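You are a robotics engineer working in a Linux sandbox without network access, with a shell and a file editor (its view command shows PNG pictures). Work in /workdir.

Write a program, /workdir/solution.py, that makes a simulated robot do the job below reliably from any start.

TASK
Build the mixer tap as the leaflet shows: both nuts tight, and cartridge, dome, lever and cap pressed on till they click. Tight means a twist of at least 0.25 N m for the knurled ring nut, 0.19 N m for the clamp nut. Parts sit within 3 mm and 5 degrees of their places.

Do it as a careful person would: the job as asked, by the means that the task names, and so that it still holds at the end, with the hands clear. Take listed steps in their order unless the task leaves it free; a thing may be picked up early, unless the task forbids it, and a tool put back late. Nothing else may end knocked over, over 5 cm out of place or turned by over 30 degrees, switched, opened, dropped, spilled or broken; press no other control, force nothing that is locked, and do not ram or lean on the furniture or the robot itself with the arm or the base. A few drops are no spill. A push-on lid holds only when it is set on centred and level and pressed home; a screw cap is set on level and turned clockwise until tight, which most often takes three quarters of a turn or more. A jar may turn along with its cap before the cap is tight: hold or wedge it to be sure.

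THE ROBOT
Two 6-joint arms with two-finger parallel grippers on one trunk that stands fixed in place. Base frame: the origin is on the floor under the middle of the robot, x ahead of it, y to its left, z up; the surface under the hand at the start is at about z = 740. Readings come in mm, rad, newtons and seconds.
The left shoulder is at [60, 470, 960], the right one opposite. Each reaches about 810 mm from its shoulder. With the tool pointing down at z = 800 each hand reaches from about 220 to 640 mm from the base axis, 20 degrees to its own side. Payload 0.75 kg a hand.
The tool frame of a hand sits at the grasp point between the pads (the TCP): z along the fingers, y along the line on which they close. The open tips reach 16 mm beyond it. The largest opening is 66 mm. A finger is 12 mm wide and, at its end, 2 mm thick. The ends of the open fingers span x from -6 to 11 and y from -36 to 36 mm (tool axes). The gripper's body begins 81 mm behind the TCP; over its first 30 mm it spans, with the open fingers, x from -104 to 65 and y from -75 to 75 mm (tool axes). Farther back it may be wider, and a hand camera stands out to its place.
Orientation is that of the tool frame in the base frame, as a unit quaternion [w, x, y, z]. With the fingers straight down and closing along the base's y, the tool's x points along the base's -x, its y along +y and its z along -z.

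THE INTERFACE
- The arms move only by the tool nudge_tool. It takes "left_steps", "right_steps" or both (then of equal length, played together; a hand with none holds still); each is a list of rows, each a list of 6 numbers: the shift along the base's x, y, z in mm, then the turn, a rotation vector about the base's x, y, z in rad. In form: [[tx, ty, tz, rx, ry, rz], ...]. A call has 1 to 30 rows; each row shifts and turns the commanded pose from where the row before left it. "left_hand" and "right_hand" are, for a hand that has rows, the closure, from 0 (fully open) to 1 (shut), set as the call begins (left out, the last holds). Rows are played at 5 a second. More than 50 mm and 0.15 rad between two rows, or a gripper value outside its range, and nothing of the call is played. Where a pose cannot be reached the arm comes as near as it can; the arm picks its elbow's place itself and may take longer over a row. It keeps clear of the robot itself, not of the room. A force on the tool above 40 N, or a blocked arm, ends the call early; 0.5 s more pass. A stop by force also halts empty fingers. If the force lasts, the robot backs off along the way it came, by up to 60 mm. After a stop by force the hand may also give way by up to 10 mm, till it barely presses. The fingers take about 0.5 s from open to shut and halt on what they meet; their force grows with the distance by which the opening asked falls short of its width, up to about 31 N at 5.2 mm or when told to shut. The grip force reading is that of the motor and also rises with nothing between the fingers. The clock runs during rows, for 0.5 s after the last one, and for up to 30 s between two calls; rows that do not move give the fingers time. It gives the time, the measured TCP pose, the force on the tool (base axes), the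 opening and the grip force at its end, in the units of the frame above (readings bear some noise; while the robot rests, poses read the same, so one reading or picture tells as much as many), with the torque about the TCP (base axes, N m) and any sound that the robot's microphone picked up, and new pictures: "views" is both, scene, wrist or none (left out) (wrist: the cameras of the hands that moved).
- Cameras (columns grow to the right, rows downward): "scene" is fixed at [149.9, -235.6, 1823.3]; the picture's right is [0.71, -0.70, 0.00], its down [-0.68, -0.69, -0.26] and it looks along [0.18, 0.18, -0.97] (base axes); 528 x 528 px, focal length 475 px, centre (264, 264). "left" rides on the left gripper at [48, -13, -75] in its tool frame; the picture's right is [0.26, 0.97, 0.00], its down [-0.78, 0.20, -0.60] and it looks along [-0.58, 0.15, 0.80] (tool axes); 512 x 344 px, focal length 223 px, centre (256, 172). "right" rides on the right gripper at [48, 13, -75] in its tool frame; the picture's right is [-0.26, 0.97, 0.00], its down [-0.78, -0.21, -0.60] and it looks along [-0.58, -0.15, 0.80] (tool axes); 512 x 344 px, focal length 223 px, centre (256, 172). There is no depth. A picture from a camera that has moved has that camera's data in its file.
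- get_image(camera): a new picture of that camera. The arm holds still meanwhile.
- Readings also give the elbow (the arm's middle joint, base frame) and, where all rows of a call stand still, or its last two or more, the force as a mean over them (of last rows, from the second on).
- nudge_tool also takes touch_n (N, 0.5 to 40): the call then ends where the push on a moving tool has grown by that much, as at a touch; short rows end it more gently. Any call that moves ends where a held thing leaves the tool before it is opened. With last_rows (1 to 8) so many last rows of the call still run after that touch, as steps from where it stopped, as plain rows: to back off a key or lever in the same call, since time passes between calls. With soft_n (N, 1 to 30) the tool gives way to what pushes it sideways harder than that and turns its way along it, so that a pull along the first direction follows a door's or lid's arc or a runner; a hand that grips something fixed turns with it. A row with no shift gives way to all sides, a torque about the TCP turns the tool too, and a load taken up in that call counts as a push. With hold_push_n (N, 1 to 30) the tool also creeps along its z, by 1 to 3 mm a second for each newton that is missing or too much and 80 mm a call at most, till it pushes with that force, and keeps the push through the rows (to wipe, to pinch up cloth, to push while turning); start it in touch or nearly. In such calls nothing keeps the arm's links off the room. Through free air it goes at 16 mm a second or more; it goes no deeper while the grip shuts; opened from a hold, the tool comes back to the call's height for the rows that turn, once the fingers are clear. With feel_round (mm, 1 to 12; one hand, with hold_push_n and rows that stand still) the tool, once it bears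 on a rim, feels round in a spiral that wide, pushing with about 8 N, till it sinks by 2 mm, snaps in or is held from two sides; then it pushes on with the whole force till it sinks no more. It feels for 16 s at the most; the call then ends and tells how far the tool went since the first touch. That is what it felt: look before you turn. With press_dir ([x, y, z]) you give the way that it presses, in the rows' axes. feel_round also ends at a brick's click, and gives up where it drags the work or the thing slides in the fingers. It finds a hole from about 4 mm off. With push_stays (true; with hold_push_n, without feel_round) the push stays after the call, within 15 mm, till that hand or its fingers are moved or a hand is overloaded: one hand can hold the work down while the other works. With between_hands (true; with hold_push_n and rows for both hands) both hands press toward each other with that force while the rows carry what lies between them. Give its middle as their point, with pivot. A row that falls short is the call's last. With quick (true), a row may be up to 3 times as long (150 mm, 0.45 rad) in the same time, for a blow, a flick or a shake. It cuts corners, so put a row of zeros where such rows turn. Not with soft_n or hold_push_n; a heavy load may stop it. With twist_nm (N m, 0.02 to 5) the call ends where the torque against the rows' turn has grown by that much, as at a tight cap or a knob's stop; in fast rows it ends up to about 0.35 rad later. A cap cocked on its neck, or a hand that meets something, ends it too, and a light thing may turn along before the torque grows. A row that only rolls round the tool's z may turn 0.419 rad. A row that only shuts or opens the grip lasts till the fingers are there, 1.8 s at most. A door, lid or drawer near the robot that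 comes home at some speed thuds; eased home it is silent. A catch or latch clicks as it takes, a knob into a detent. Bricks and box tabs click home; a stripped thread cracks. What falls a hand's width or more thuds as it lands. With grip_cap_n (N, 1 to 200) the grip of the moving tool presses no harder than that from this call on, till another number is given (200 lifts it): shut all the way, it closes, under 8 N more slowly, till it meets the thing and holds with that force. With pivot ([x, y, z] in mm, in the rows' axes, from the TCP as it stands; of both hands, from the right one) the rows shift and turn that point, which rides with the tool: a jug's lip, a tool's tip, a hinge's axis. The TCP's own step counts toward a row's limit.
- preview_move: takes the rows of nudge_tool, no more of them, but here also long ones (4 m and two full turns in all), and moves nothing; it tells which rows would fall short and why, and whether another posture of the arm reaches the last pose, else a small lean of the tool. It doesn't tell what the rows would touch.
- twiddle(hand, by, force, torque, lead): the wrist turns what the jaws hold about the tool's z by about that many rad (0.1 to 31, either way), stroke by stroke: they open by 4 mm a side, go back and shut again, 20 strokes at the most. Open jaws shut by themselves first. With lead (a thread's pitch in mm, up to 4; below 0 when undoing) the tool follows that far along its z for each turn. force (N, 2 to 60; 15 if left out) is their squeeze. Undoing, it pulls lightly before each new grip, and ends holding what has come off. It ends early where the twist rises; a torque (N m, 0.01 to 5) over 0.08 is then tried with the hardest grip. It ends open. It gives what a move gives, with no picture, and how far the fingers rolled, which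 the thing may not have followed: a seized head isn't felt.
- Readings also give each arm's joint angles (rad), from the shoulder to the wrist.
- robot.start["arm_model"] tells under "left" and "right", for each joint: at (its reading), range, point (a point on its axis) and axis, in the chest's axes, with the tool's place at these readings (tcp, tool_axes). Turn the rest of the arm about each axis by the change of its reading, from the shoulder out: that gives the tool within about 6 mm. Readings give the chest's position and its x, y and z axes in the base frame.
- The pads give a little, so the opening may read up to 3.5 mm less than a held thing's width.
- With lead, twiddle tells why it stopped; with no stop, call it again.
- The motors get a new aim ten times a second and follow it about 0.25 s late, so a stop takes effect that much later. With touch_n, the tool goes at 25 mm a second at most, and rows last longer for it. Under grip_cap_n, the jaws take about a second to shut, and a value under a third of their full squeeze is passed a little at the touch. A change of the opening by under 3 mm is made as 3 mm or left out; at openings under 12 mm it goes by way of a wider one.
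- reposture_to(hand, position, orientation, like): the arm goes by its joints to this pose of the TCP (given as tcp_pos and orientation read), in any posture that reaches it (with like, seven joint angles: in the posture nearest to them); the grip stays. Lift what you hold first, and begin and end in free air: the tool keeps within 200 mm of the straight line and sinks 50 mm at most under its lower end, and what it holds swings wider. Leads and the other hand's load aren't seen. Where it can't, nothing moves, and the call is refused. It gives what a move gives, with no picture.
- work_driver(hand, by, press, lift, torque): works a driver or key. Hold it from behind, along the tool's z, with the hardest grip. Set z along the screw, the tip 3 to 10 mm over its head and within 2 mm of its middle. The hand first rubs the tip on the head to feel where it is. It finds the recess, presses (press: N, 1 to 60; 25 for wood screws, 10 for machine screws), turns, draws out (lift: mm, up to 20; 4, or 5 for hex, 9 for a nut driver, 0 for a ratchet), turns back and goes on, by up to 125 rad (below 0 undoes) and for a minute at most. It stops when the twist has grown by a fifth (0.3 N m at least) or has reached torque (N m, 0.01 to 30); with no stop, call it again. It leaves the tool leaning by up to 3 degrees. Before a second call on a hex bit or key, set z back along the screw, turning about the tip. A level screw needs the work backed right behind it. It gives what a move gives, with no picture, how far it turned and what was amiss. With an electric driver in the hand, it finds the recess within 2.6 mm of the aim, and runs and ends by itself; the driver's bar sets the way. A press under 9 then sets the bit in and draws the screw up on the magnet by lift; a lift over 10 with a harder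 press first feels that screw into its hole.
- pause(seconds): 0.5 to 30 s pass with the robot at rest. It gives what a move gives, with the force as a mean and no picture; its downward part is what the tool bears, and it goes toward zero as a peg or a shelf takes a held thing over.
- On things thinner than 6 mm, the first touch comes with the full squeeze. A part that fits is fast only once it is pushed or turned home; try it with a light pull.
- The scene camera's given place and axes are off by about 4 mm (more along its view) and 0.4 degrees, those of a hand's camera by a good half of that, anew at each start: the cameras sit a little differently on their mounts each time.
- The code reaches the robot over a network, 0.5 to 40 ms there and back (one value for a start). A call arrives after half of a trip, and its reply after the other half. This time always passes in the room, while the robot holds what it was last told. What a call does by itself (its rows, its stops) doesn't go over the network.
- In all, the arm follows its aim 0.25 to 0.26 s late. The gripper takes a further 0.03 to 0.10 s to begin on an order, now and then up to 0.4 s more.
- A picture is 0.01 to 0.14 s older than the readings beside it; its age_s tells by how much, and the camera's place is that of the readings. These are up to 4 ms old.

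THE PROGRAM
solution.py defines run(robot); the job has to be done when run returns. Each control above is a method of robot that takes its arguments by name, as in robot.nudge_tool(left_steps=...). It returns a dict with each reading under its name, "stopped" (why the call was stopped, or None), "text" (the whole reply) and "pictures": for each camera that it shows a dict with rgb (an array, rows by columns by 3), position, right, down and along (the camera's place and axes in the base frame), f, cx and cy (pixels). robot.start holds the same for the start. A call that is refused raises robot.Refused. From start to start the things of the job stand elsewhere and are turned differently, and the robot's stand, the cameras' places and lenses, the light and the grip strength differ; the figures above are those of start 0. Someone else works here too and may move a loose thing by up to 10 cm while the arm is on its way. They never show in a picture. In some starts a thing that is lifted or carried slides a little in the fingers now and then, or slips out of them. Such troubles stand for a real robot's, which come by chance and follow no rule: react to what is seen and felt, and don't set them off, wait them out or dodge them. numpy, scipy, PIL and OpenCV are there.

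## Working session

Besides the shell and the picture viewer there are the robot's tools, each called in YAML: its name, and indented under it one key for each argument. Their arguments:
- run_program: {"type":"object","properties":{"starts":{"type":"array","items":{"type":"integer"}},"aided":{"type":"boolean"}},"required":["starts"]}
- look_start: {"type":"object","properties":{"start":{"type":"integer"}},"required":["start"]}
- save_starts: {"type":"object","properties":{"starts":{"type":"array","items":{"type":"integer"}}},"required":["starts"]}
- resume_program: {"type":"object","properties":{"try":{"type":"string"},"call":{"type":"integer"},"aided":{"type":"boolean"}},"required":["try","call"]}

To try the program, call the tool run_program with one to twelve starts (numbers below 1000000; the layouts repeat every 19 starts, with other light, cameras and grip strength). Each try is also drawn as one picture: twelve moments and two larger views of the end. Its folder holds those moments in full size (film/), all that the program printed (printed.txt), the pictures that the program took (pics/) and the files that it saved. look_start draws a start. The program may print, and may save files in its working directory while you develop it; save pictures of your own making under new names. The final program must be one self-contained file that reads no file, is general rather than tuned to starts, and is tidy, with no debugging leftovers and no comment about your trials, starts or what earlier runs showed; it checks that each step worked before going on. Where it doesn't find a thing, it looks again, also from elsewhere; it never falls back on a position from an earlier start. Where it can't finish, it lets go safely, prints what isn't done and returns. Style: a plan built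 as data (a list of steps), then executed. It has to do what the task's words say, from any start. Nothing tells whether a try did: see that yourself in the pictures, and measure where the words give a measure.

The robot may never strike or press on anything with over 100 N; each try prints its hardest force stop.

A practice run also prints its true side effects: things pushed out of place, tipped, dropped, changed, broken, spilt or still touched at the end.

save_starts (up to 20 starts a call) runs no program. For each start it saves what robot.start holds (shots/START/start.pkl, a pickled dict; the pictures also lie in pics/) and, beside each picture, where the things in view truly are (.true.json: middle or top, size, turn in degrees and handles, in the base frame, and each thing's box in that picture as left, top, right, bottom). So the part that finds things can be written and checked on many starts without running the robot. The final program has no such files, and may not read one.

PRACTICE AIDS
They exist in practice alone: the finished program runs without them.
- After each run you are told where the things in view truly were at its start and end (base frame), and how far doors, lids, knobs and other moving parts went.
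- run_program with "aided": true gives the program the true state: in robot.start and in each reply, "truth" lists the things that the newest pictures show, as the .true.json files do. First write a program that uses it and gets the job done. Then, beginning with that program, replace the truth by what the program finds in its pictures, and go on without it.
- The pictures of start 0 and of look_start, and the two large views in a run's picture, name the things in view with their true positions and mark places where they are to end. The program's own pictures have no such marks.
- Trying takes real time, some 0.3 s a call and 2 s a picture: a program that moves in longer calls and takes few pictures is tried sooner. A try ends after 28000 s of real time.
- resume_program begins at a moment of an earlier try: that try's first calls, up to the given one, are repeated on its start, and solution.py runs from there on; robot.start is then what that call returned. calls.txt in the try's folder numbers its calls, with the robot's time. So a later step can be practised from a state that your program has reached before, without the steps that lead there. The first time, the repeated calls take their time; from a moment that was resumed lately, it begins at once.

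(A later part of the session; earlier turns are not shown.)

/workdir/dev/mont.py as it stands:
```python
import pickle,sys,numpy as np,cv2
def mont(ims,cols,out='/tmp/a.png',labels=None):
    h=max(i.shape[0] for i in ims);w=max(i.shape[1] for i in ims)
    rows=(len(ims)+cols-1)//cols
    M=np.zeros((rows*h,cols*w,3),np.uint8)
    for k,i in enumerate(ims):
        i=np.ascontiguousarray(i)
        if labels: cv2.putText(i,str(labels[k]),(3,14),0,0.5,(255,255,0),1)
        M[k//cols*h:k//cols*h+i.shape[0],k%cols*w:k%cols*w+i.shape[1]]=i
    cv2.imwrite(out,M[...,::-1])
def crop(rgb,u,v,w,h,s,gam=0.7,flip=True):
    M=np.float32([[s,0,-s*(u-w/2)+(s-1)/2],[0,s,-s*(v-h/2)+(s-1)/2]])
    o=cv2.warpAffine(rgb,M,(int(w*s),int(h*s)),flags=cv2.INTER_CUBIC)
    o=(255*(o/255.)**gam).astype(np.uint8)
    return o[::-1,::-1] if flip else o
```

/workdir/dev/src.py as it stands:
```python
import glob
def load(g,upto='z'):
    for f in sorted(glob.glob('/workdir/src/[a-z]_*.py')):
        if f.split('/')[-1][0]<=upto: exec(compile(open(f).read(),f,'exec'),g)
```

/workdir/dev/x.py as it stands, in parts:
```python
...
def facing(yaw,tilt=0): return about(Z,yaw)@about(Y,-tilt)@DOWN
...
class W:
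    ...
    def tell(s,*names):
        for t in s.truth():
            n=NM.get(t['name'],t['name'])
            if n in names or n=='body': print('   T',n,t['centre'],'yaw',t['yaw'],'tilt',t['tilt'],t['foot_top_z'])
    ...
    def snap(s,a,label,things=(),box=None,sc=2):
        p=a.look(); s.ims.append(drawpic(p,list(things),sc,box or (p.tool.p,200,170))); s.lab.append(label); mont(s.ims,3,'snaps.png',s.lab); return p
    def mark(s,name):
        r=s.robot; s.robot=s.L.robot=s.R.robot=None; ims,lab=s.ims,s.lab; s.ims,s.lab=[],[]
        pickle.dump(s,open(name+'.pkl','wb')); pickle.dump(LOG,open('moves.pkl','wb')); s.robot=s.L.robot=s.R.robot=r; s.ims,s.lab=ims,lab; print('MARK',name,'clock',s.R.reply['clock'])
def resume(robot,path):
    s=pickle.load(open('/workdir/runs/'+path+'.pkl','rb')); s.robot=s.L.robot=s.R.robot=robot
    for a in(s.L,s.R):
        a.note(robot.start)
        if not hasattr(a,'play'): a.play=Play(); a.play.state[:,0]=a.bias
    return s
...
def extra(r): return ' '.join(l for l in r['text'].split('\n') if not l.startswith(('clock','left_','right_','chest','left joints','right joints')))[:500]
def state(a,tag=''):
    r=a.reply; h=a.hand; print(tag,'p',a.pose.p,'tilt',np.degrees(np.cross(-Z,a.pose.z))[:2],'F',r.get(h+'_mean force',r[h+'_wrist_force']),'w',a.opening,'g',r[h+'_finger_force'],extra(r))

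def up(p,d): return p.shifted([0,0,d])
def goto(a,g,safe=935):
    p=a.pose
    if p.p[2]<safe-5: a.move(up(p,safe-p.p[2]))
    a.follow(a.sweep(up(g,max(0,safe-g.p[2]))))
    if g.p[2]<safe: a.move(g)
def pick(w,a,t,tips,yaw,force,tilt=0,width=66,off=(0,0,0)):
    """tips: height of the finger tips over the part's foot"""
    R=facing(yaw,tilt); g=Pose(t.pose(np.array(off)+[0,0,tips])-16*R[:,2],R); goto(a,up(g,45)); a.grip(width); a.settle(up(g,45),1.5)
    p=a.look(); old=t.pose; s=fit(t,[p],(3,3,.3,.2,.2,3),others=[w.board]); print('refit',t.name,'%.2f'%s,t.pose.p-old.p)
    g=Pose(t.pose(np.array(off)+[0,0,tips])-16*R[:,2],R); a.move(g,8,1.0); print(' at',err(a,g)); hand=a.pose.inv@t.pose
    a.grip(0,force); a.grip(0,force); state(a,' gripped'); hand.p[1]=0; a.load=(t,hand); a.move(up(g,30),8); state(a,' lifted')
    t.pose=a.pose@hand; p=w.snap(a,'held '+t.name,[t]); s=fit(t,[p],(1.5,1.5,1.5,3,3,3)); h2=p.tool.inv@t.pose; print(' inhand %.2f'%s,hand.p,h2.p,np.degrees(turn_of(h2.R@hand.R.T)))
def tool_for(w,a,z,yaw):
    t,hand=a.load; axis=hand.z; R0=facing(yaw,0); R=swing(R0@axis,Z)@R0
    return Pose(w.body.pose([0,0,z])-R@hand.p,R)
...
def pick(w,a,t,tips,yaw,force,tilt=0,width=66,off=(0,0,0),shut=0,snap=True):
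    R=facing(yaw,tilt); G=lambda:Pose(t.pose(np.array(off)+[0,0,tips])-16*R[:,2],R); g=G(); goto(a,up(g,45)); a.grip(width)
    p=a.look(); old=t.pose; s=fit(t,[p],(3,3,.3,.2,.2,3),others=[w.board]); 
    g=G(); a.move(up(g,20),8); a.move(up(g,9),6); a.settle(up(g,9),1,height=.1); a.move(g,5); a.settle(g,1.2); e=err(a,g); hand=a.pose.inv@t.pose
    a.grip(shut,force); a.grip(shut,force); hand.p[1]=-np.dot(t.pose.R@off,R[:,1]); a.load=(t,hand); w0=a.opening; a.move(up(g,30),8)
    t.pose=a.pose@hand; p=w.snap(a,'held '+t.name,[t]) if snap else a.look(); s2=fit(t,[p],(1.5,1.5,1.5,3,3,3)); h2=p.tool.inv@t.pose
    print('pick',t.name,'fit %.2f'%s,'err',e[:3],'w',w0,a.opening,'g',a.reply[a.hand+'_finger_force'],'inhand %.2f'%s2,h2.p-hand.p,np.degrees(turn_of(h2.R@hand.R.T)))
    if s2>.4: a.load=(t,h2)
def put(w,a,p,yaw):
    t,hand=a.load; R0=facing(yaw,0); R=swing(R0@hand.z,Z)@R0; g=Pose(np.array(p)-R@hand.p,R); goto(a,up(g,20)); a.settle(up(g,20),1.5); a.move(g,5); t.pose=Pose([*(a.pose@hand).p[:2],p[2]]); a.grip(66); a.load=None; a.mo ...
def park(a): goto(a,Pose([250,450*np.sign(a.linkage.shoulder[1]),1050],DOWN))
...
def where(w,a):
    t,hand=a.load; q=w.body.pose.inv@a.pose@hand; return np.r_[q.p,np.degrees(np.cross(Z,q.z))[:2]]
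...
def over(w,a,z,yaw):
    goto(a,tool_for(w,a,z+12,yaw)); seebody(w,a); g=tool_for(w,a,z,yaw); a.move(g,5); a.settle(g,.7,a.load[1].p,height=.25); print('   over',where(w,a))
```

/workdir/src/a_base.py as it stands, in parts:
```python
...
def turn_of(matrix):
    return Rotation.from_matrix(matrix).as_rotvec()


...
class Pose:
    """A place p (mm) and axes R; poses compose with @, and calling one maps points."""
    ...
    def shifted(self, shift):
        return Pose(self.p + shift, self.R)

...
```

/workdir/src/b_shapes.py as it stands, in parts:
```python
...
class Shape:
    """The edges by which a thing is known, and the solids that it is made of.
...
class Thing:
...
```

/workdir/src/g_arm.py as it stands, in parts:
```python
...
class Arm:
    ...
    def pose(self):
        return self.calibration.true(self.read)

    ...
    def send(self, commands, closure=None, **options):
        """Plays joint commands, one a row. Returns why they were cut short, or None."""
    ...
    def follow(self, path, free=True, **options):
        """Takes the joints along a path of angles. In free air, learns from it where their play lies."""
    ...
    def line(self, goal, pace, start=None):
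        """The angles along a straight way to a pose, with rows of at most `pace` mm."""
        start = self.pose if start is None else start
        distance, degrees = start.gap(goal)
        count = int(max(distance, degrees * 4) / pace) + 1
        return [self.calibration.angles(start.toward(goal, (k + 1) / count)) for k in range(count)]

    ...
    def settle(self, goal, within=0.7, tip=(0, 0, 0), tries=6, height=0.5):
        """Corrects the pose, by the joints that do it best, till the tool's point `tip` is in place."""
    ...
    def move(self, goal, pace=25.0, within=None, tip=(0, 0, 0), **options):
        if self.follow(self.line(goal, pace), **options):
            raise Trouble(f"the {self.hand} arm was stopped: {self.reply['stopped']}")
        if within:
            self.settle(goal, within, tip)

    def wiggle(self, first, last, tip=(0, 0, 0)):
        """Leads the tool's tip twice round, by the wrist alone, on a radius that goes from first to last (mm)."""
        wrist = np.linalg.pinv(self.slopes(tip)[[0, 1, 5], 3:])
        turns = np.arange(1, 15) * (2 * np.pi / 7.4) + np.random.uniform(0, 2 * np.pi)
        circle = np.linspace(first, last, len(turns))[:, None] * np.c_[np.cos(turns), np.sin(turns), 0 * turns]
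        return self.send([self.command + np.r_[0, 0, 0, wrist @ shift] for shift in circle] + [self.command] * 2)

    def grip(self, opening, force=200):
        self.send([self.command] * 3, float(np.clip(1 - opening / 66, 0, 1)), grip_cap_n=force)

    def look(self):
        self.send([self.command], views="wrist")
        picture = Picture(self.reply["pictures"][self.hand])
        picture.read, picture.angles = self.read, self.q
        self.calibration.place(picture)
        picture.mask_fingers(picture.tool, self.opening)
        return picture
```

resume_program:
  try: "010_start12"
  call: 49
  aided: true

```text
start 12: the program ran to its end; ended at 231 s after 103 calls; force stops 0; side effects: mt rosette is still touched; picture: runs/014_start12/film.png
truly, at the start (base frame, mm): base seal middle [366.0, 26.0, 765.0], turned -90.0 degrees; base ring middle [466.0, 26.0, 762.0], turned -90.0 degrees; slide ring middle [366.0, 111.0, 766.0], turned -90.0 degrees; swivel spout middle [478.0, -300.0, 787.0], turned 0.0 degrees; slide ring middle [466.0, 111.0, 766.0], turned -90.0 degrees; limiter ring middle [322.0, -157.0, 760.0], turned 12.0 degrees; knurled ring nut middle [381.0, 223.0, 762.0], turned 35.0 degrees; tap cartridge middle [324.0, -92.0, 773.0], turned 84.0 degrees; clamp nut middle [499.0, 184.0, 766.0], turned 157.0 degrees; dome cover middle [411.0, -289.0, 772.0], turned -90.0 degrees; mixer lever middle [348.0, -333.0, 769.0], turned 0.0 degrees; lever cap middle [411.0, -369.0, 761.0], turned -90.0 degrees; tap body middle [441.0, -99.0, 820.0], turned -90.0 degrees; tap parts board middle [416.0, -99.0, 760.0], turned -90.0 degrees; leaflet middle [670.0, -122.0, 873.0], turned -84.0 degrees; fudge box middle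 [446.0, -512.0, 749.0], turned -3.0 degrees
truly, at the end (base frame, mm): base seal middle [441.0, -99.0, 772.0], turned -45.0 degrees; base ring middle [443.0, -97.0, 899.0], turned -103.0 degrees; slide ring middle [366.0, 111.0, 766.0], turned -90.0 degrees; swivel spout middle [478.0, -300.0, 787.0], turned 0.0 degrees; slide ring middle [466.0, 111.0, 766.0], turned -90.0 degrees; limiter ring middle [322.0, -157.0, 760.0], turned 12.0 degrees; knurled ring nut middle [381.0, 223.0, 762.0], turned 35.0 degrees; tap cartridge middle [324.0, -88.0, 773.0], turned 85.0 degrees; clamp nut middle [499.0, 184.0, 766.0], turned 157.0 degrees; dome cover middle [411.0, -289.0, 772.0], turned -90.0 degrees; mixer lever middle [348.0, -333.0, 769.0], turned 0.0 degrees; lever cap middle [411.0, -369.0, 761.0], turned -90.0 degrees; tap body middle [441.0, -99.0, 820.0], turned -90.0 degrees; tap parts board middle [416.0, -99.0, 760.0], turned -90.0 degrees; leaflet middle [670.0, -122.0, 873.0], turned -84.0 degrees; cup divider middle [443.0, 534.0, 806.0], turned -90.0 degrees
pick base seal fit 0.58 err [-0.14 -0.03  0.11] w 4.5 4.5 g 32.9 inhand 0.35 [0.16 1.54 1.25] [ 3.54  3.97 -0.  ]
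MARK m2 clock 108.1
body 0.82 [441.38 -99.97 756.47] 0.04135915596454416
   over [  0.4    0.15 130.96  -0.48  -0.01]
MARK m3 clock 118.5
 p [ 458.93 -117.42  905.01] tilt [-0.1 -0.5] F [3.56, 3.18, -3.97] w 14.4 g 0.1 stops so far: 3, the hardest at 59 N
   T base seal [440.0, -101.0, 875.0] yaw -45.0 tilt 28 [857.0, 894.0]
   T body [441.0, -99.0, 820.0] yaw -90.0 tilt 0 [756.0, 884.0]
pick base ring fit 0.79 err [-0.01  0.04 -0.05] w 57.0 57.0 g 33.3 inhand 0.79 [-0.11 -0.5  -0.85] [ 0.43 -0.67 -0.12]
MARK m4 clock 141.8
body 0.58 [440.82 -99.89 756.41] 0.4161641316523199
   over [  0.02  -0.09 133.38  -0.22   0.61]
0 0 [ -0.76  -0.09 134.18]
    z 120 [ -0.57  -1.16 119.55] [1.5, 1.4, 4.0]
    z 104 [  0.58   0.19 103.83] [0.3, -0.6, 2.9]
2 0 [  2.05   1.29 135.53]
    z 120 [  2.09   1.03 120.49] [2.0, 1.0, 4.3]
    z 104 [  1.54   1.48 109.16] [0.3, -1.0, 7.3]
      wig (1, 3) [  0.66   0.93 101.84] [-3.2, -5.1, 0.6]
0 2 [ -1.58   1.63 133.78]
    z 120 [ -1.49   0.72 120.61] [1.1, 2.0, 3.4]
    z 104 [  0.56   1.02 105.89] [3.0, 1.8, 3.8]
-2 0 [ -1.79  -1.08 133.06]
    z 120 [ -0.3   -1.14 120.19] [-1.3, -0.5, 2.7]
    z 104 [  0.85   0.55 106.31] [3.2, 4.1, 3.5]
0 -2 [  1.51  -2.18 132.61]
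    z 120 [  1.14  -0.96 120.05] [0.9, 0.9, 3.4]
    z 104 [  1.54   0.58 105.1 ] [2.3, 0.7, 3.8]
0 4 [ -2.94   2.75 133.79]
    z 120 [ -1.3    1.82 120.1 ] [2.0, 1.7, 2.7]
    z 104 [  0.64   0.84 104.37] [1.1, -0.8, 3.4]
4 0 [  2.17   2.77 134.06]
    z 120 [  2.56   2.69 120.31] [0.9, 1.5, 3.4]
    z 104 [  2.54   1.9  109.16] [-2.9, -2.2, 13.2]
      wig (1, 3) [  1.57   1.19 103.32] [-2.5, -2.3, 4.9]
body 0.64 [440.59 -99.74 756.38] 0.5239704499395028
   T body [441.0, -99.0, 820.0] yaw -90.0 tilt 0 [756.0, 884.0]
MARK m5 clock 231.2
```

```bash
cd /workdir; cat runs/014_start12/printed.txt | head -24
```

```text
pick base seal fit 0.58 err [-0.14 -0.03  0.11] w 4.5 4.5 g 32.9 inhand 0.35 [0.16 1.54 1.25] [ 3.54  3.97 -0.  ]
MARK m2 clock 108.1
body 0.82 [441.38 -99.97 756.47] 0.04135915596454416
   over [  0.4    0.15 130.96  -0.48  -0.01]
MARK m3 clock 118.5
 p [ 458.93 -117.42  905.01] tilt [-0.1 -0.5] F [3.56, 3.18, -3.97] w 14.4 g 0.1 stops so far: 3, the hardest at 59 N
   T base seal [440.0, -101.0, 875.0] yaw -45.0 tilt 28 [857.0, 894.0]
   T body [441.0, -99.0, 820.0] yaw -90.0 tilt 0 [756.0, 884.0]
pick base ring fit 0.79 err [-0.01  0.04 -0.05] w 57.0 57.0 g 33.3 inhand 0.79 [-0.11 -0.5  -0.85] [ 0.43 -0.67 -0.12]
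MARK m4 clock 141.8
body 0.58 [440.82 -99.89 756.41] 0.4161641316523199
   over [  0.02  -0.09 133.38  -0.22   0.61]
0 0 [ -0.76  -0.09 134.18]
    z 120 [ -0.57  -1.16 119.55] [1.5, 1.4, 4.0]
    z 104 [  0.58   0.19 103.83] [0.3, -0.6, 2.9]
2 0 [  2.05   1.29 135.53]
    z 120 [  2.09   1.03 120.49] [2.0, 1.0, 4.3]
    z 104 [  1.54   1.48 109.16] [0.3, -1.0, 7.3]
      wig (1, 3) [  0.66   0.93 101.84] [-3.2, -5.1, 0.6]
0 2 [ -1.58   1.63 133.78]
    z 120 [ -1.49   0.72 120.61] [1.1, 2.0, 3.4]
    z 104 [  0.56   1.02 105.89] [3.0, 1.8, 3.8]
-2 0 [ -1.79  -1.08 133.06]
    z 120 [ -0.3   -1.14 120.19] [-1.3, -0.5, 2.7]
```

View /workdir/runs/014_start12/snaps.png

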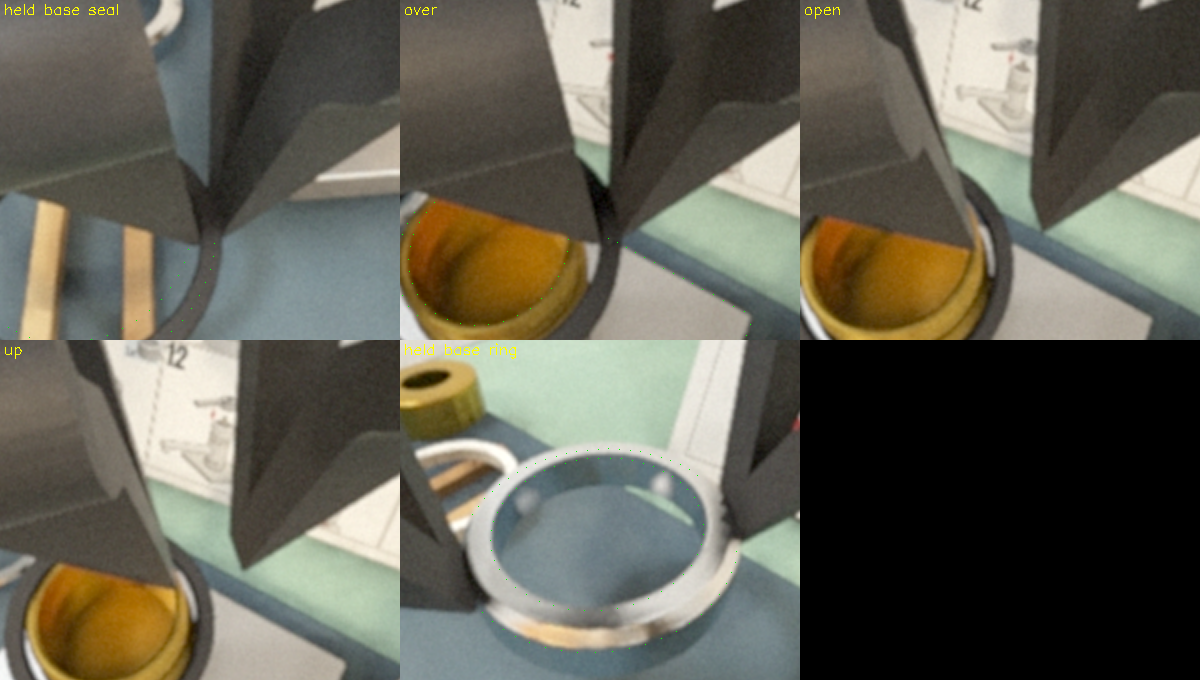

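```bash
cd /workdir
cat >> dev/x.py <<'E'
def callno(run,clock):
    return [l.split()[0] for l in open('/workdir/runs/%s/calls.txt'%run) if abs(float(l.split()[1])-clock)<.06]
E
grep -E " (108.1|118.5|141.8) " runs/014_start12/calls.txt
cat > solution.py <<'E'
import sys; sys.path.insert(0,'/workdir/dev')
from x import *
def run(robot):
    w=resume(robot,'014_start12/m3'); a=w.R; L=w.L; t=a.load[0]
    g=tool_for(w,a,130,45).shifted([.8,.9,0]); a.settle(g,.5,a.load[1].p,height=.2); print(where(w,a)); t.pose=a.pose@a.load[1]; w.snap(a,'over',[t,w.body],(w.body.pose([0,0,128]),150,130),3)
    a.grip(12); state(a); w.snap(a,'open',[],(w.body.pose([0,0,128]),150,130),3); a.move(tool_for(w,a,150,45),10); w.tell('base seal'); a.grip(66)
    for yaw in (45,-30,120):
        g=Pose(w.body.pose([0,0,160]),facing(yaw)); goto(a,g); p=w.snap(a,'look',[],(w.body.pose([0,0,128]),150,130),3)
        for nm,sh in (('all',SHAPES['body']),('top',Shape(rim(17.7, 127.6, IN, TOP, ANY, CREASE) + rim(20.2, 127.6, OUT, TOP, BRASS),SHAPES['body'].tubes))):
            b=Thing('b',sh,Pose([441,-99,756])); s=fit(b,[p],(3,3,.01,.01,.01,2)); print(yaw,nm,'%.2f'%s,b.pose.p)
    for yaw in (45,-45):
        g=Pose(w.body.pose([0,0,136]),facing(yaw)); goto(a,up(g,20)); a.move(g,5,1); p0=a.pose.p; a.grip(0); state(a); print('shift',a.pose.R.T@(a.pose.p-p0),'off',(a.pose.R.T@(a.pose.p-[441,-99,0]))[1]); a.grip(66); a.move(up(g,25))
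    w.tell()
E
```

```text
61 108.1 s nudge_tool
69 118.5 s nudge_tool
89 141.8 s nudge_tool
```

resume_program:
  try: "014_start12"
  call: 69
  aided: true

```text
start 12: the program ran to its end; ended at 180 s after 46 calls; force stops 0; side effects: none; picture: runs/015_start12/film.png
truly, at the start (base frame, mm): base seal middle [366.0, 26.0, 765.0], turned -90.0 degrees; base ring middle [466.0, 26.0, 762.0], turned -90.0 degrees; slide ring middle [366.0, 111.0, 766.0], turned -90.0 degrees; swivel spout middle [478.0, -300.0, 787.0], turned 0.0 degrees; slide ring middle [466.0, 111.0, 766.0], turned -90.0 degrees; limiter ring middle [322.0, -157.0, 760.0], turned 12.0 degrees; knurled ring nut middle [381.0, 223.0, 762.0], turned 35.0 degrees; tap cartridge middle [324.0, -92.0, 773.0], turned 84.0 degrees; clamp nut middle [499.0, 184.0, 766.0], turned 157.0 degrees; dome cover middle [411.0, -289.0, 772.0], turned -90.0 degrees; mixer lever middle [348.0, -333.0, 769.0], turned 0.0 degrees; lever cap middle [411.0, -369.0, 761.0], turned -90.0 degrees; tap body middle [441.0, -99.0, 820.0], turned -90.0 degrees; tap parts board middle [416.0, -99.0, 760.0], turned -90.0 degrees; leaflet middle [670.0, -122.0, 873.0], turned -84.0 degrees; fudge box middle [446.0, -512.0, 749.0], turned -3.0 degrees
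truly, at the end (base frame, mm): base seal middle [441.0, -99.0, 864.0], turned -39.0 degrees; base ring middle [466.0, 26.0, 762.0], turned -90.0 degrees; slide ring middle [366.0, 111.0, 766.0], turned -90.0 degrees; swivel spout middle [478.0, -300.0, 787.0], turned 0.0 degrees; slide ring middle [466.0, 111.0, 766.0], turned -90.0 degrees; limiter ring middle [322.0, -157.0, 760.0], turned 12.0 degrees; knurled ring nut middle [381.0, 223.0, 762.0], turned 35.0 degrees; tap cartridge middle [265.0, -78.0, 774.0], turned 161.0 degrees; clamp nut middle [499.0, 184.0, 766.0], turned 157.0 degrees; dome cover middle [411.0, -289.0, 772.0], turned -90.0 degrees; mixer lever middle [348.0, -333.0, 769.0], turned 0.0 degrees; lever cap middle [411.0, -369.0, 761.0], turned -90.0 degrees; tap body middle [441.0, -99.0, 820.0], turned -90.0 degrees; tap parts board middle [416.0, -99.0, 760.0], turned -90.0 degrees; leaflet middle [670.0, -122.0, 873.0], turned -84.0 degrees; cup divider middle [443.0, 534.0, 806.0], turned -90.0 degrees
[  0.08  -0.76 127.65  -0.78   0.14]
 p [ 458.24 -118.95  900.1 ] tilt [-0.59 -0.17] F [-9.4, -8.28, -1.14] w 12.6 g 0.1 stops so far: 3, the hardest at 59 N
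   T base seal [440.0, -102.0, 876.0] yaw -46.0 tilt 31 [856.0, 896.0]
   T body [441.0, -99.0, 820.0] yaw -90.0 tilt 0 [756.0, 884.0]
45 all 0.52 [441.13 -99.87 756.  ]
45 top 0.48 [ 440.45 -100.34  756.  ]
-30 all 0.61 [440.8  -99.86 756.  ]
-30 top 0.53 [440.24 -99.74 756.  ]
120 all 0.62 [ 440.9  -100.21  756.  ]
120 top 0.68 [ 440.52 -100.19  756.  ]
 p [438.01 -98.19 893.12] tilt [ 0.37 -0.3 ] F [5.64, 6.19, -6.38] w 45.0 g 32.4 stops so far: 3, the hardest at 59 N
shift [ 0.27  3.   -0.97] off 3.530230539800637
 p [440.92 -99.94 893.88] tilt [ 0.24 -0.69] F [7.81, 7.83, -0.65] w 40.8 g 32.6 stops so far: 3, the hardest at 59 N
shift [ 0.05  0.64 -0.34] off 9.607514428946853
   T body [441.0, -99.0, 820.0] yaw -90.0 tilt 0 [756.0, 884.0]
```

View /workdir/runs/015_start12/snaps.png

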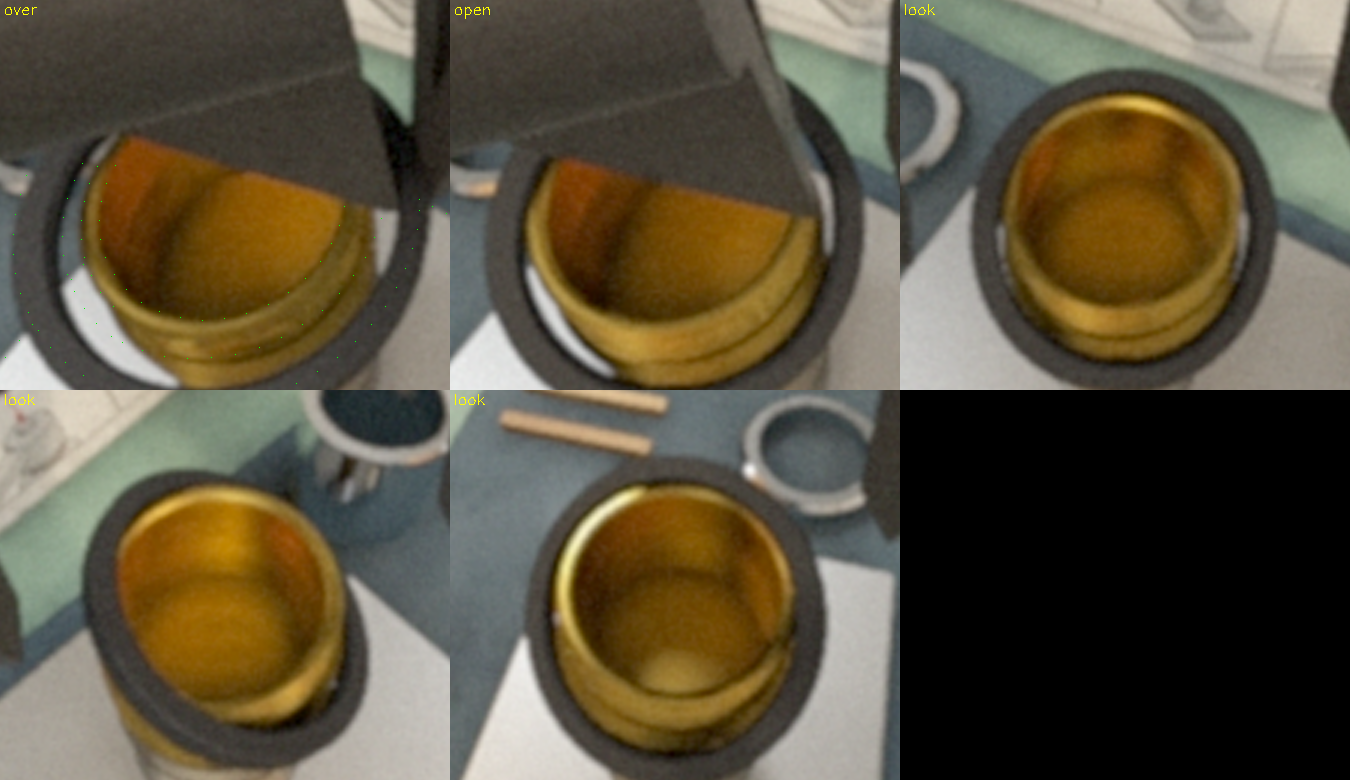

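```bash
cd /workdir
cat >> dev/x.py <<'E'
def thread(w,a,yaw,stages,pace=4):
    """stages: (aim z, z that shows it has passed)"""
    for z,need in stages:
        g=tool_for(w,a,z,yaw); a.follow(a.line(g,pace),free=False); print('    z',z,where(w,a),a.force)
        for r in ((1,3),(2,4),(3,6)):
            if where(w,a)[2]>need: a.wiggle(*r,a.load[1].p); print('      wig',r,where(w,a),a.force,extra(a.reply)[:80] if 'click' in a.reply['text'] else '')
        if where(w,a)[2]>need: return False
    return True
def release(w,a,rise=60,width=66):
    t,hand=a.load; t.pose=a.pose@hand; a.grip(width); a.load=None; a.move(up(a.pose,rise),10)
def lower(w,a,z,pace=6):
    g=up(a.pose,z-where(w,a)[2]); a.follow(a.line(g,pace),free=False); print('    low',z,where(w,a),a.force)
def inhand(w,a,spread=(2,1,2,4,4,3)):
    t,hand=a.load; p=a.look(); t.pose=p.tool@hand; s=fit(t,[p],spread,(8,6,4,3,2),others=[w.body]); h2=p.tool.inv@t.pose; print('   inhand %.2f'%s,h2.p-hand.p,np.degrees(turn_of(h2.R@hand.R.T)))
    if s>.35: a.load=(t,h2)
def relay(w,t,p,tips,yaw):
    L=w.L; pick(w,L,t,tips,yaw,200,snap=False); put(w,L,p,-60); park(L)
E
grep -E " (231.2) " runs/014_start12/calls.txt
cat > solution.py <<'E'
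import sys; sys.path.insert(0,'/workdir/dev')
from x import *
def run(robot):
    w=resume(robot,'014_start12/m5'); a=w.R; L=w.L; T=w.T
    over(w,a,134,45); thread(w,a,45,((120,124.5),(104,108.5))); lower(w,a,50); release(w,a,100); w.tell('base seal','base ring')
    t=T['slide ring']; pick(w,a,t,-3,35,200,tilt=25); over(w,a,134,45); thread(w,a,45,((120,124.5),(104,108.5))); lower(w,a,55); release(w,a,100); w.tell('slide ring'); w.mark('m6')
    t=T['spout']; pick(w,a,t,45,0,200); state(a); a.move(up(a.pose,100)); robot.pause(seconds=2); inhand(w,a); w.snap(a,'spout',[t]); w.tell('spout')
    over(w,a,136,-90); inhand(w,a); w.snap(a,'spout',[t,w.body]); w.tell('spout'); w.mark('m7')
    thread(w,a,-90,((120,124.5),(104,108.5))); 
    for z in (85,65,45,34): lower(w,a,z)
    w.snap(a,'down'); release(w,a,70); w.tell('spout','slide ring','base ring'); w.mark('m8')
E
```

```text
151 231.2 s nudge_tool
152 231.2 s get_image
```

resume_program:
  try: "014_start12"
  call: 151
  aided: true

```text
start 12: the program ran to its end; ended at 342 s after 85 calls; force stops 0; side effects: none; picture: runs/016_start12/film.png
truly, at the start (base frame, mm): base seal middle [366.0, 26.0, 765.0], turned -90.0 degrees; base ring middle [466.0, 26.0, 762.0], turned -90.0 degrees; slide ring middle [366.0, 111.0, 766.0], turned -90.0 degrees; swivel spout middle [478.0, -300.0, 787.0], turned 0.0 degrees; slide ring middle [466.0, 111.0, 766.0], turned -90.0 degrees; limiter ring middle [322.0, -157.0, 760.0], turned 12.0 degrees; knurled ring nut middle [381.0, 223.0, 762.0], turned 35.0 degrees; tap cartridge middle [324.0, -92.0, 773.0], turned 84.0 degrees; clamp nut middle [499.0, 184.0, 766.0], turned 157.0 degrees; dome cover middle [411.0, -289.0, 772.0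], turned -90.0 degrees; mixer lever middle [348.0, -333.0, 769.0], turned 0.0 degrees; lever cap middle [411.0, -369.0, 761.0], turned -90.0 degrees; tap body middle [441.0, -99.0, 820.0], turned -90.0 degrees; tap parts board middle [416.0, -99.0, 760.0], turned -90.0 degrees; leaflet middle [670.0, -122.0, 873.0], turned -84.0 degrees; fudge box middle [446.0, -512.0, 749.0], turned -3.0 degrees
truly, at the end (base frame, mm): base seal middle [441.0, -99.0, 772.0], turned -45.0 degrees; base ring middle [441.0, -99.0, 781.0], turned -104.0 degrees; slide ring middle [441.0, -99.0, 790.0], turned -79.0 degrees; swivel spout middle [355.0, -99.0, 823.0], turned -90.0 degrees; slide ring middle [466.0, 111.0, 766.0], turned -90.0 degrees; limiter ring middle [322.0, -157.0, 760.0], turned 12.0 degrees; knurled ring nut middle [381.0, 223.0, 762.0], turned 35.0 degrees; tap cartridge middle [324.0, -88.0, 773.0], turned 85.0 degrees; clamp nut middle [499.0, 184.0, 766.0], turned 157.0 degrees; dome cover middle [411.0, -289.0, 772.0], turned -90.0 degrees; mixer lever middle [348.0, -333.0, 769.0], turned 0.0 degrees; lever cap middle [411.0, -369.0, 761.0], turned -90.0 degrees; tap body middle [441.0, -99.0, 820.0], turned -90.0 degrees; tap parts board middle [416.0, -99.0, 760.0], turned -90.0 degrees; leaflet middle [670.0, -122.0, 873.0], turned -84.0 degrees; cup divider middle [443.0, 534.0, 806.0], turned -90.0 degrees
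25162347026174
   over [  0.3    0.63 133.73  -0.04   0.11]
    z 120 [ -0.1   -0.14 120.86  -0.18   0.26] [-1.4 -0.7  1.6]
    z 104 [  1.22   0.78 108.04   0.4   -0.02] [3.5 3.2 3.7]
    low 50 [ 0.92  0.35 53.34  0.65 -0.1 ] [1.  0.7 7.1]
   T base seal [441.0, -99.0, 772.0] yaw -45.0 tilt 0 [770.0, 775.0]
   T base ring [441.0, -99.0, 781.0] yaw -104.0 tilt 0 [775.0, 787.0]
   T body [441.0, -99.0, 820.0] yaw -90.0 tilt 0 [756.0, 884.0]
pick slide ring fit 0.12 err [-0.22 -0.09 -0.53] w 53.1 53.1 g 33.2 inhand 0.78 [ 1.64 -0.31  0.42] [ 0.1  -0.88 -0.04]
body 0.52 [440.52 -99.95 756.37] 0.38315845347192645
   over [ -0.09   0.39 132.92  -0.47   0.63]
    z 120 [ -0.32   1.42 120.91  -0.4    0.7 ] [-0.1  0.5  3.3]
    z 104 [  1.44   0.94 106.11   0.06   0.29] [2.3 2.1 4.1]
    low 55 [ 1.77  1.37 54.99 -0.11  0.34] [1.  1.3 3.5]
   T slide ring [441.0, -99.0, 790.0] yaw -79.0 tilt 0 [787.0, 794.0]
   T slide ring [466.0, 111.0, 766.0] yaw -90.0 tilt 0 [763.0, 770.0]
   T body [441.0, -99.0, 820.0] yaw -90.0 tilt 0 [756.0, 884.0]
MARK m6 clock 293.0
pick spout fit 0.46 err [-0.28 -0.04  0.31] w 55.5 55.5 g 32.4 inhand 0.48 [-1.04 -0.37 -0.12] [-0.15 -0.86 -0.41]
 p [ 476.51 -212.33  844.27] tilt [0.34 0.01] F [1.01, 0.72, -8.88] w 55.5 g 32.4 stops so far: 3, the hardest at 59 N
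   inhand 0.45 [ 1.42 -0.3  -0.17] [ 0.32  1.54 -0.13]
   T spout [478.0, -298.0, 914.0] yaw 0.0 tilt 1 [883.0, 946.0]
   T body [441.0, -99.0, 820.0] yaw -90.0 tilt 0 [756.0, 884.0]
body 0.49 [441.1  -99.74 756.44] 0.3123943944208199
   over [ -0.67  -0.06 135.2    0.01   0.84]
   inhand 0.54 [-0.87  0.85 -0.18] [-0.13 -0.83  0.7 ]
   T spout [354.0, -101.0, 921.0] yaw -90.0 tilt 1 [890.0, 953.0]
   T body [441.0, -99.0, 820.0] yaw -90.0 tilt 0 [756.0, 884.0]
MARK m7 clock 328.5
    z 120 [ -1.14  -0.45 118.36  -0.41   0.95] [10.8 10.7 -3.3]
    z 104 [  0.23  -0.14 106.54   0.22   0.43] [2.6 1.7 1.5]
    low 85 [ 0.73 -0.73 87.97  0.52 -0.08] [4.3 4.5 2.9]
    low 65 [ 0.77  1.08 70.74  1.07 -0.51] [3.9 3.8 1.8]
    low 45 [ 1.15  1.78 50.48  1.52 -0.87] [3.1 3.  2.7]
    low 34 [ 1.42  2.24 38.74  1.9  -1.3 ] [3.4 3.1 2.4]
   T base ring [441.0, -99.0, 781.0] yaw -104.0 tilt 0 [775.0, 787.0]
   T slide ring [441.0, -99.0, 790.0] yaw -79.0 tilt 0 [787.0, 794.0]
   T spout [355.0, -99.0, 823.0] yaw -90.0 tilt 2 [789.0, 857.0]
   T slide ring [466.0, 111.0, 766.0] yaw -90.0 tilt 0 [763.0, 770.0]
   T body [441.0, -99.0, 820.0] yaw -90.0 tilt 0 [756.0, 884.0]
MARK m8 clock 342.1
```

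```bash
cd /workdir; cat runs/016_start12/printed.txt | head -22
```

```text
body 0.65 [441.09 -99.66 756.31] 0.17725162347026174
   over [  0.3    0.63 133.73  -0.04   0.11]
    z 120 [ -0.1   -0.14 120.86  -0.18   0.26] [-1.4 -0.7  1.6]
    z 104 [  1.22   0.78 108.04   0.4   -0.02] [3.5 3.2 3.7]
    low 50 [ 0.92  0.35 53.34  0.65 -0.1 ] [1.  0.7 7.1]
   T base seal [441.0, -99.0, 772.0] yaw -45.0 tilt 0 [770.0, 775.0]
   T base ring [441.0, -99.0, 781.0] yaw -104.0 tilt 0 [775.0, 787.0]
   T body [441.0, -99.0, 820.0] yaw -90.0 tilt 0 [756.0, 884.0]
pick slide ring fit 0.12 err [-0.22 -0.09 -0.53] w 53.1 53.1 g 33.2 inhand 0.78 [ 1.64 -0.31  0.42] [ 0.1  -0.88 -0.04]
body 0.52 [440.52 -99.95 756.37] 0.38315845347192645
   over [ -0.09   0.39 132.92  -0.47   0.63]
    z 120 [ -0.32   1.42 120.91  -0.4    0.7 ] [-0.1  0.5  3.3]
    z 104 [  1.44   0.94 106.11   0.06   0.29] [2.3 2.1 4.1]
    low 55 [ 1.77  1.37 54.99 -0.11  0.34] [1.  1.3 3.5]
   T slide ring [441.0, -99.0, 790.0] yaw -79.0 tilt 0 [787.0, 794.0]
   T slide ring [466.0, 111.0, 766.0] yaw -90.0 tilt 0 [763.0, 770.0]
   T body [441.0, -99.0, 820.0] yaw -90.0 tilt 0 [756.0, 884.0]
MARK m6 clock 293.0
pick spout fit 0.46 err [-0.28 -0.04  0.31] w 55.5 55.5 g 32.4 inhand 0.48 [-1.04 -0.37 -0.12] [-0.15 -0.86 -0.41]
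 p [ 476.51 -212.33  844.27] tilt [0.34 0.01] F [1.01, 0.72, -8.88] w 55.5 g 32.4 stops so far: 3, the hardest at 59 N
   inhand 0.45 [ 1.42 -0.3  -0.17] [ 0.32  1.54 -0.13]
   T spout [478.0, -298.0, 914.0] yaw 0.0 tilt 1 [883.0, 946.0]
```

View /workdir/runs/016_start12/snaps.png

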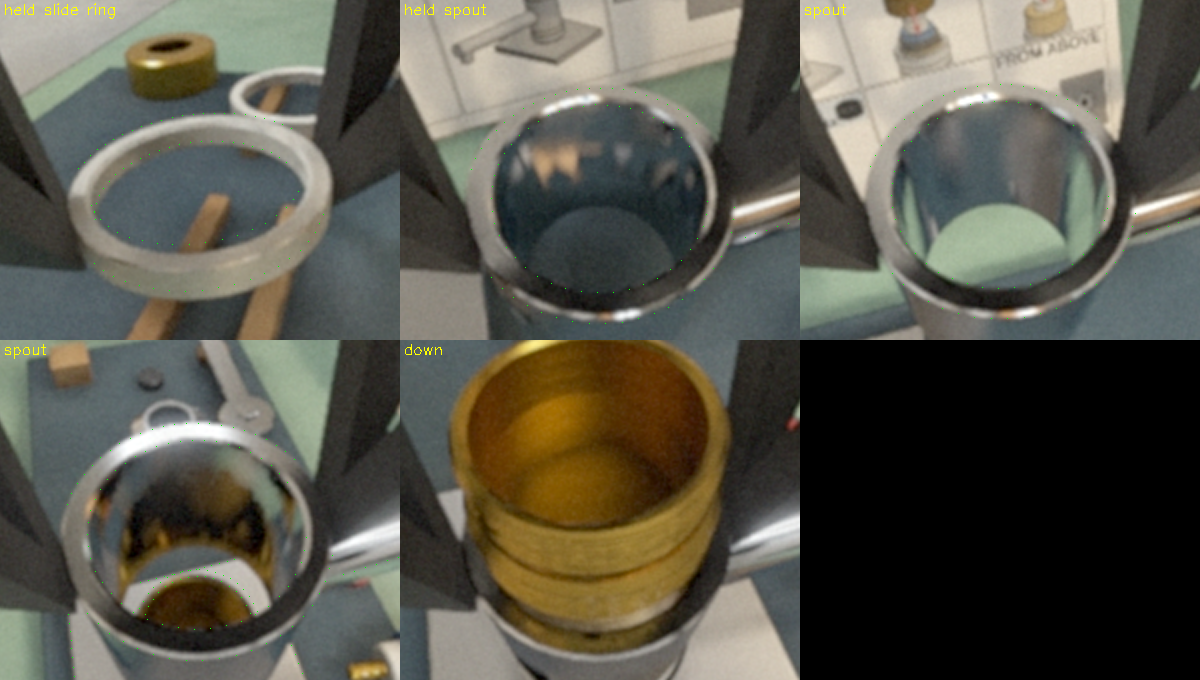

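```bash
cd /workdir
grep -E " (342.1) " runs/016_start12/calls.txt
cat > solution.py <<'E'
import sys; sys.path.insert(0,'/workdir/dev')
from x import *
def twist(w,a,deg,n,**k):
    c=a.command; r=a.send([c+np.r_[0,0,0,0,0,np.radians(deg)*(i+1)/n] for i in range(n)]+[c+np.r_[0,0,0,0,0,np.radians(deg)]]*2,**k)
    print('   tw q5 %.1f lead %.2f'%(np.degrees(a.q[5]),np.degrees(a.command[5]-a.q[5])),'z %.2f'%where(w,a)[2],'F',a.force,'M',a.reply['right_torque'],'w',a.opening,extra(a.reply).replace('stops so far: 3, the hardest at 59 N',''))
def run(robot):
    w=resume(robot,'016_start12/m8'); a=w.R; L=w.L; T=w.T
    park(a); t=T['slide ring2']; relay(w,t,[255,20,740],-3,0)
    pick(w,a,t,2,60,200); over(w,a,134,45); thread(w,a,45,((120,124.5),(104,108.5))); lower(w,a,97); release(w,a,60); w.tell('slide ring')
    park(a); t=T['ring nut']; relay(w,t,[255,20,740],3,-30)
    pick(w,a,t,3,60,200); over(w,a,134,170); w.mark('m9'); thread(w,a,170,((120,124.5),(104,125))); w.snap(a,'nut'); w.tell('ring nut'); w.mark('m10')
    for k in range(9): twist(w,a,30,4)
    w.snap(a,'nut'); w.tell('ring nut','spout'); w.mark('m11')
E
```

```text
235 342.1 s nudge_tool
236 342.1 s get_image
```

resume_program:
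  try: "016_start12"
  call: 235
  aided: true

```text
start 12: the program ran to its end; ended at 518 s after 117 calls; force stops 0; side effects: mt keeper is still touched; picture: runs/017_start12/film.png
truly, at the start (base frame, mm): base seal middle [366.0, 26.0, 765.0], turned -90.0 degrees; base ring middle [466.0, 26.0, 762.0], turned -90.0 degrees; slide ring middle [366.0, 111.0, 766.0], turned -90.0 degrees; swivel spout middle [478.0, -300.0, 787.0], turned 0.0 degrees; slide ring middle [466.0, 111.0, 766.0], turned -90.0 degrees; limiter ring middle [322.0, -157.0, 760.0], turned 12.0 degrees; knurled ring nut middle [381.0, 223.0, 762.0], turned 35.0 degrees; tap cartridge middle [324.0, -92.0, 773.0], turned 84.0 degrees; clamp nut middle [499.0, 184.0, 766.0], turned 157.0 degrees; dome cover middle [411.0, -289.0, 772.0], turned -90.0 degrees; mixer lever middle [348.0, -333.0, 769.0], turned 0.0 degrees; lever cap middle [411.0, -369.0, 761.0], turned -90.0 degrees; tap body middle [441.0, -99.0, 820.0], turned -90.0 degrees; tap parts board middle [416.0, -99.0, 760.0], turned -90.0 degrees; leaflet middle [670.0, -122.0, 873.0], turned -84.0 degrees; fudge box middle [446.0, -512.0, 749.0], turned -3.0 degrees
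truly, at the end (base frame, mm): base seal middle [441.0, -99.0, 772.0], turned -45.0 degrees; base ring middle [441.0, -99.0, 781.0], turned -104.0 degrees; slide ring middle [441.0, -99.0, 790.0], turned -79.0 degrees; swivel spout middle [355.0, -99.0, 823.0], turned -90.0 degrees; slide ring middle [440.0, -99.0, 854.0], turned -166.0 degrees; limiter ring middle [322.0, -157.0, 760.0], turned 12.0 degrees; knurled ring nut middle [441.0, -99.0, 866.0], turned -155.0 degrees; tap cartridge middle [324.0, -88.0, 773.0], turned 85.0 degrees; clamp nut middle [499.0, 184.0, 766.0], turned 157.0 degrees; dome cover middle [411.0, -289.0, 772.0], turned -90.0 degrees; mixer lever middle [348.0, -333.0, 769.0], turned 0.0 degrees; lever cap middle [411.0, -369.0, 761.0], turned -90.0 degrees; tap body middle [441.0, -99.0, 820.0], turned -90.0 degrees; tap parts board middle [416.0, -99.0, 760.0], turned -90.0 degrees; leaflet middle [670.0, -122.0, 873.0], turned -84.0 degrees; cup divider middle [443.0, 534.0, 806.0], turned -90.0 degrees
pick slide ring fit 0.87 err [ 0.37  0.36 -1.79] w 53.7 53.7 g 32.4 inhand 0.77 [0.69 0.09 0.29] [-0.64 -0.53 -0.  ]
pick slide ring fit 0.59 err [ 0.18  0.53 -1.23] w 53.1 53.1 g 32.5 inhand 0.57 [-0.25 -0.34  1.24] [ 1.04 -1.97 -0.01]
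body 0.75 [441.51 -99.71 756.45] 0.08357099076923954
   over [ -0.1    0.18 134.43  -0.23   0.64]
    z 120 [ -0.29  -0.23 121.04  -0.09   0.56] [1.6 1.8 2.9]
    z 104 [  0.07  -0.09 105.1   -0.1    0.56] [2.1 1.5 4.4]
    low 97 [ 0.24  0.16 97.68 -0.11  0.55] [-0.1 -1.1  3.3]
   T slide ring [441.0, -99.0, 790.0] yaw -79.0 tilt 0 [787.0, 794.0]
   T slide ring [441.0, -99.0, 854.0] yaw -166.0 tilt 2 [849.0, 858.0]
   T body [441.0, -99.0, 820.0] yaw -90.0 tilt 0 [756.0, 884.0]
pick ring nut fit 0.62 err [ 0.35 -0.23  0.22] w 54.9 54.9 g 33.1 inhand 0.62 [ 0.46  0.14 -0.35] [-0.27 -1.12  0.  ]
pick ring nut fit 0.27 err [ 0.27  0.22 -0.04] w 54.0 54.0 g 32.9 inhand 0.33 [ 0.59 -0.49 -0.11] [-0.72  0.27 -0.1 ]
body 0.52 [441.23 -99.19 756.24] 0.009605831375259609
   over [ -1.06   0.52 134.41   0.42   1.01]
MARK m9 clock 493.9
    z 120 [  0.96  -1.36 127.59  -0.01   0.25] [-2.  -1.5  1.7]
      wig (1, 3) [ -0.12   0.77 123.75   0.24   0.46] [-7.  -6.1 -1. ] 
    z 104 [  0.65   0.07 111.71   0.21   0.22] [-1.4 -1.1  2.9]
   T ring nut [441.0, -99.0, 873.0] yaw 115.0 tilt 1 [867.0, 880.0]
   T body [441.0, -99.0, 820.0] yaw -90.0 tilt 0 [756.0, 884.0]
MARK m10 clock 501.7
   tw q5 -95.2 lead 0.94 z 106.15 F [1.7 2.4 1.4] M [-0.15, -0.06, 0.06] w 54.0 
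   tw q5 -65.6 lead 1.30 z 105.76 F [10.5 10.1  5.3] M [-0.45, 0.57, 0.0] w 54.0 
   tw q5 -34.8 lead 0.53 z 105.53 F [ 9.8 10.9  6. ] M [-0.04, 0.8, 0.01] w 54.0 
   tw q5 -4.4 lead 0.14 z 105.36 F [6.5 5.2 2.1] M [0.13, 0.21, 0.02] w 54.0 
   tw q5 25.5 lead 0.19 z 105.32 F [3.3 3.4 0.9] M [-0.27, -0.1, 0.03] w 54.0 
   tw q5 56.0 lead -0.35 z 105.38 F [ 3.5  1.9 -3.2] M [-0.17, 0.04, 0.09] w 54.0 
   tw q5 86.3 lead -0.57 z 105.57 F [-1.9 -3.1 -2.7] M [-0.19, 0.26, 0.05] w 54.0 
   tw q5 115.9 lead -0.20 z 105.46 F [-4.3 -5.  -3.4] M [0.03, 0.25, 0.08] w 54.0 
   tw q5 145.9 lead -0.20 z 105.37 F [-2.8 -2.8 -3.8] M [0.28, 0.33, 0.09] w 54.0 
   T spout [355.0, -99.0, 823.0] yaw -90.0 tilt 2 [789.0, 857.0]
   T ring nut [441.0, -99.0, 866.0] yaw -155.0 tilt 0 [860.0, 872.0]
   T body [441.0, -99.0, 820.0] yaw -90.0 tilt 0 [756.0, 884.0]
MARK m11 clock 518.1
```

```bash
cd /workdir; cat runs/017_start12/printed.txt | head -22
```

```text
pick slide ring fit 0.87 err [ 0.37  0.36 -1.79] w 53.7 53.7 g 32.4 inhand 0.77 [0.69 0.09 0.29] [-0.64 -0.53 -0.  ]
pick slide ring fit 0.59 err [ 0.18  0.53 -1.23] w 53.1 53.1 g 32.5 inhand 0.57 [-0.25 -0.34  1.24] [ 1.04 -1.97 -0.01]
body 0.75 [441.51 -99.71 756.45] 0.08357099076923954
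   over [ -0.1    0.18 134.43  -0.23   0.64]
    z 120 [ -0.29  -0.23 121.04  -0.09   0.56] [1.6 1.8 2.9]
    z 104 [  0.07  -0.09 105.1   -0.1    0.56] [2.1 1.5 4.4]
    low 97 [ 0.24  0.16 97.68 -0.11  0.55] [-0.1 -1.1  3.3]
   T slide ring [441.0, -99.0, 790.0] yaw -79.0 tilt 0 [787.0, 794.0]
   T slide ring [441.0, -99.0, 854.0] yaw -166.0 tilt 2 [849.0, 858.0]
   T body [441.0, -99.0, 820.0] yaw -90.0 tilt 0 [756.0, 884.0]
pick ring nut fit 0.62 err [ 0.35 -0.23  0.22] w 54.9 54.9 g 33.1 inhand 0.62 [ 0.46  0.14 -0.35] [-0.27 -1.12  0.  ]
pick ring nut fit 0.27 err [ 0.27  0.22 -0.04] w 54.0 54.0 g 32.9 inhand 0.33 [ 0.59 -0.49 -0.11] [-0.72  0.27 -0.1 ]
body 0.52 [441.23 -99.19 756.24] 0.009605831375259609
   over [ -1.06   0.52 134.41   0.42   1.01]
MARK m9 clock 493.9
    z 120 [  0.96  -1.36 127.59  -0.01   0.25] [-2.  -1.5  1.7]
      wig (1, 3) [ -0.12   0.77 123.75   0.24   0.46] [-7.  -6.1 -1. ] 
    z 104 [  0.65   0.07 111.71   0.21   0.22] [-1.4 -1.1  2.9]
   T ring nut [441.0, -99.0, 873.0] yaw 115.0 tilt 1 [867.0, 880.0]
   T body [441.0, -99.0, 820.0] yaw -90.0 tilt 0 [756.0, 884.0]
MARK m10 clock 501.7
   tw q5 -95.2 lead 0.94 z 106.15 F [1.7 2.4 1.4] M [-0.15, -0.06, 0.06] w 54.0 
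```

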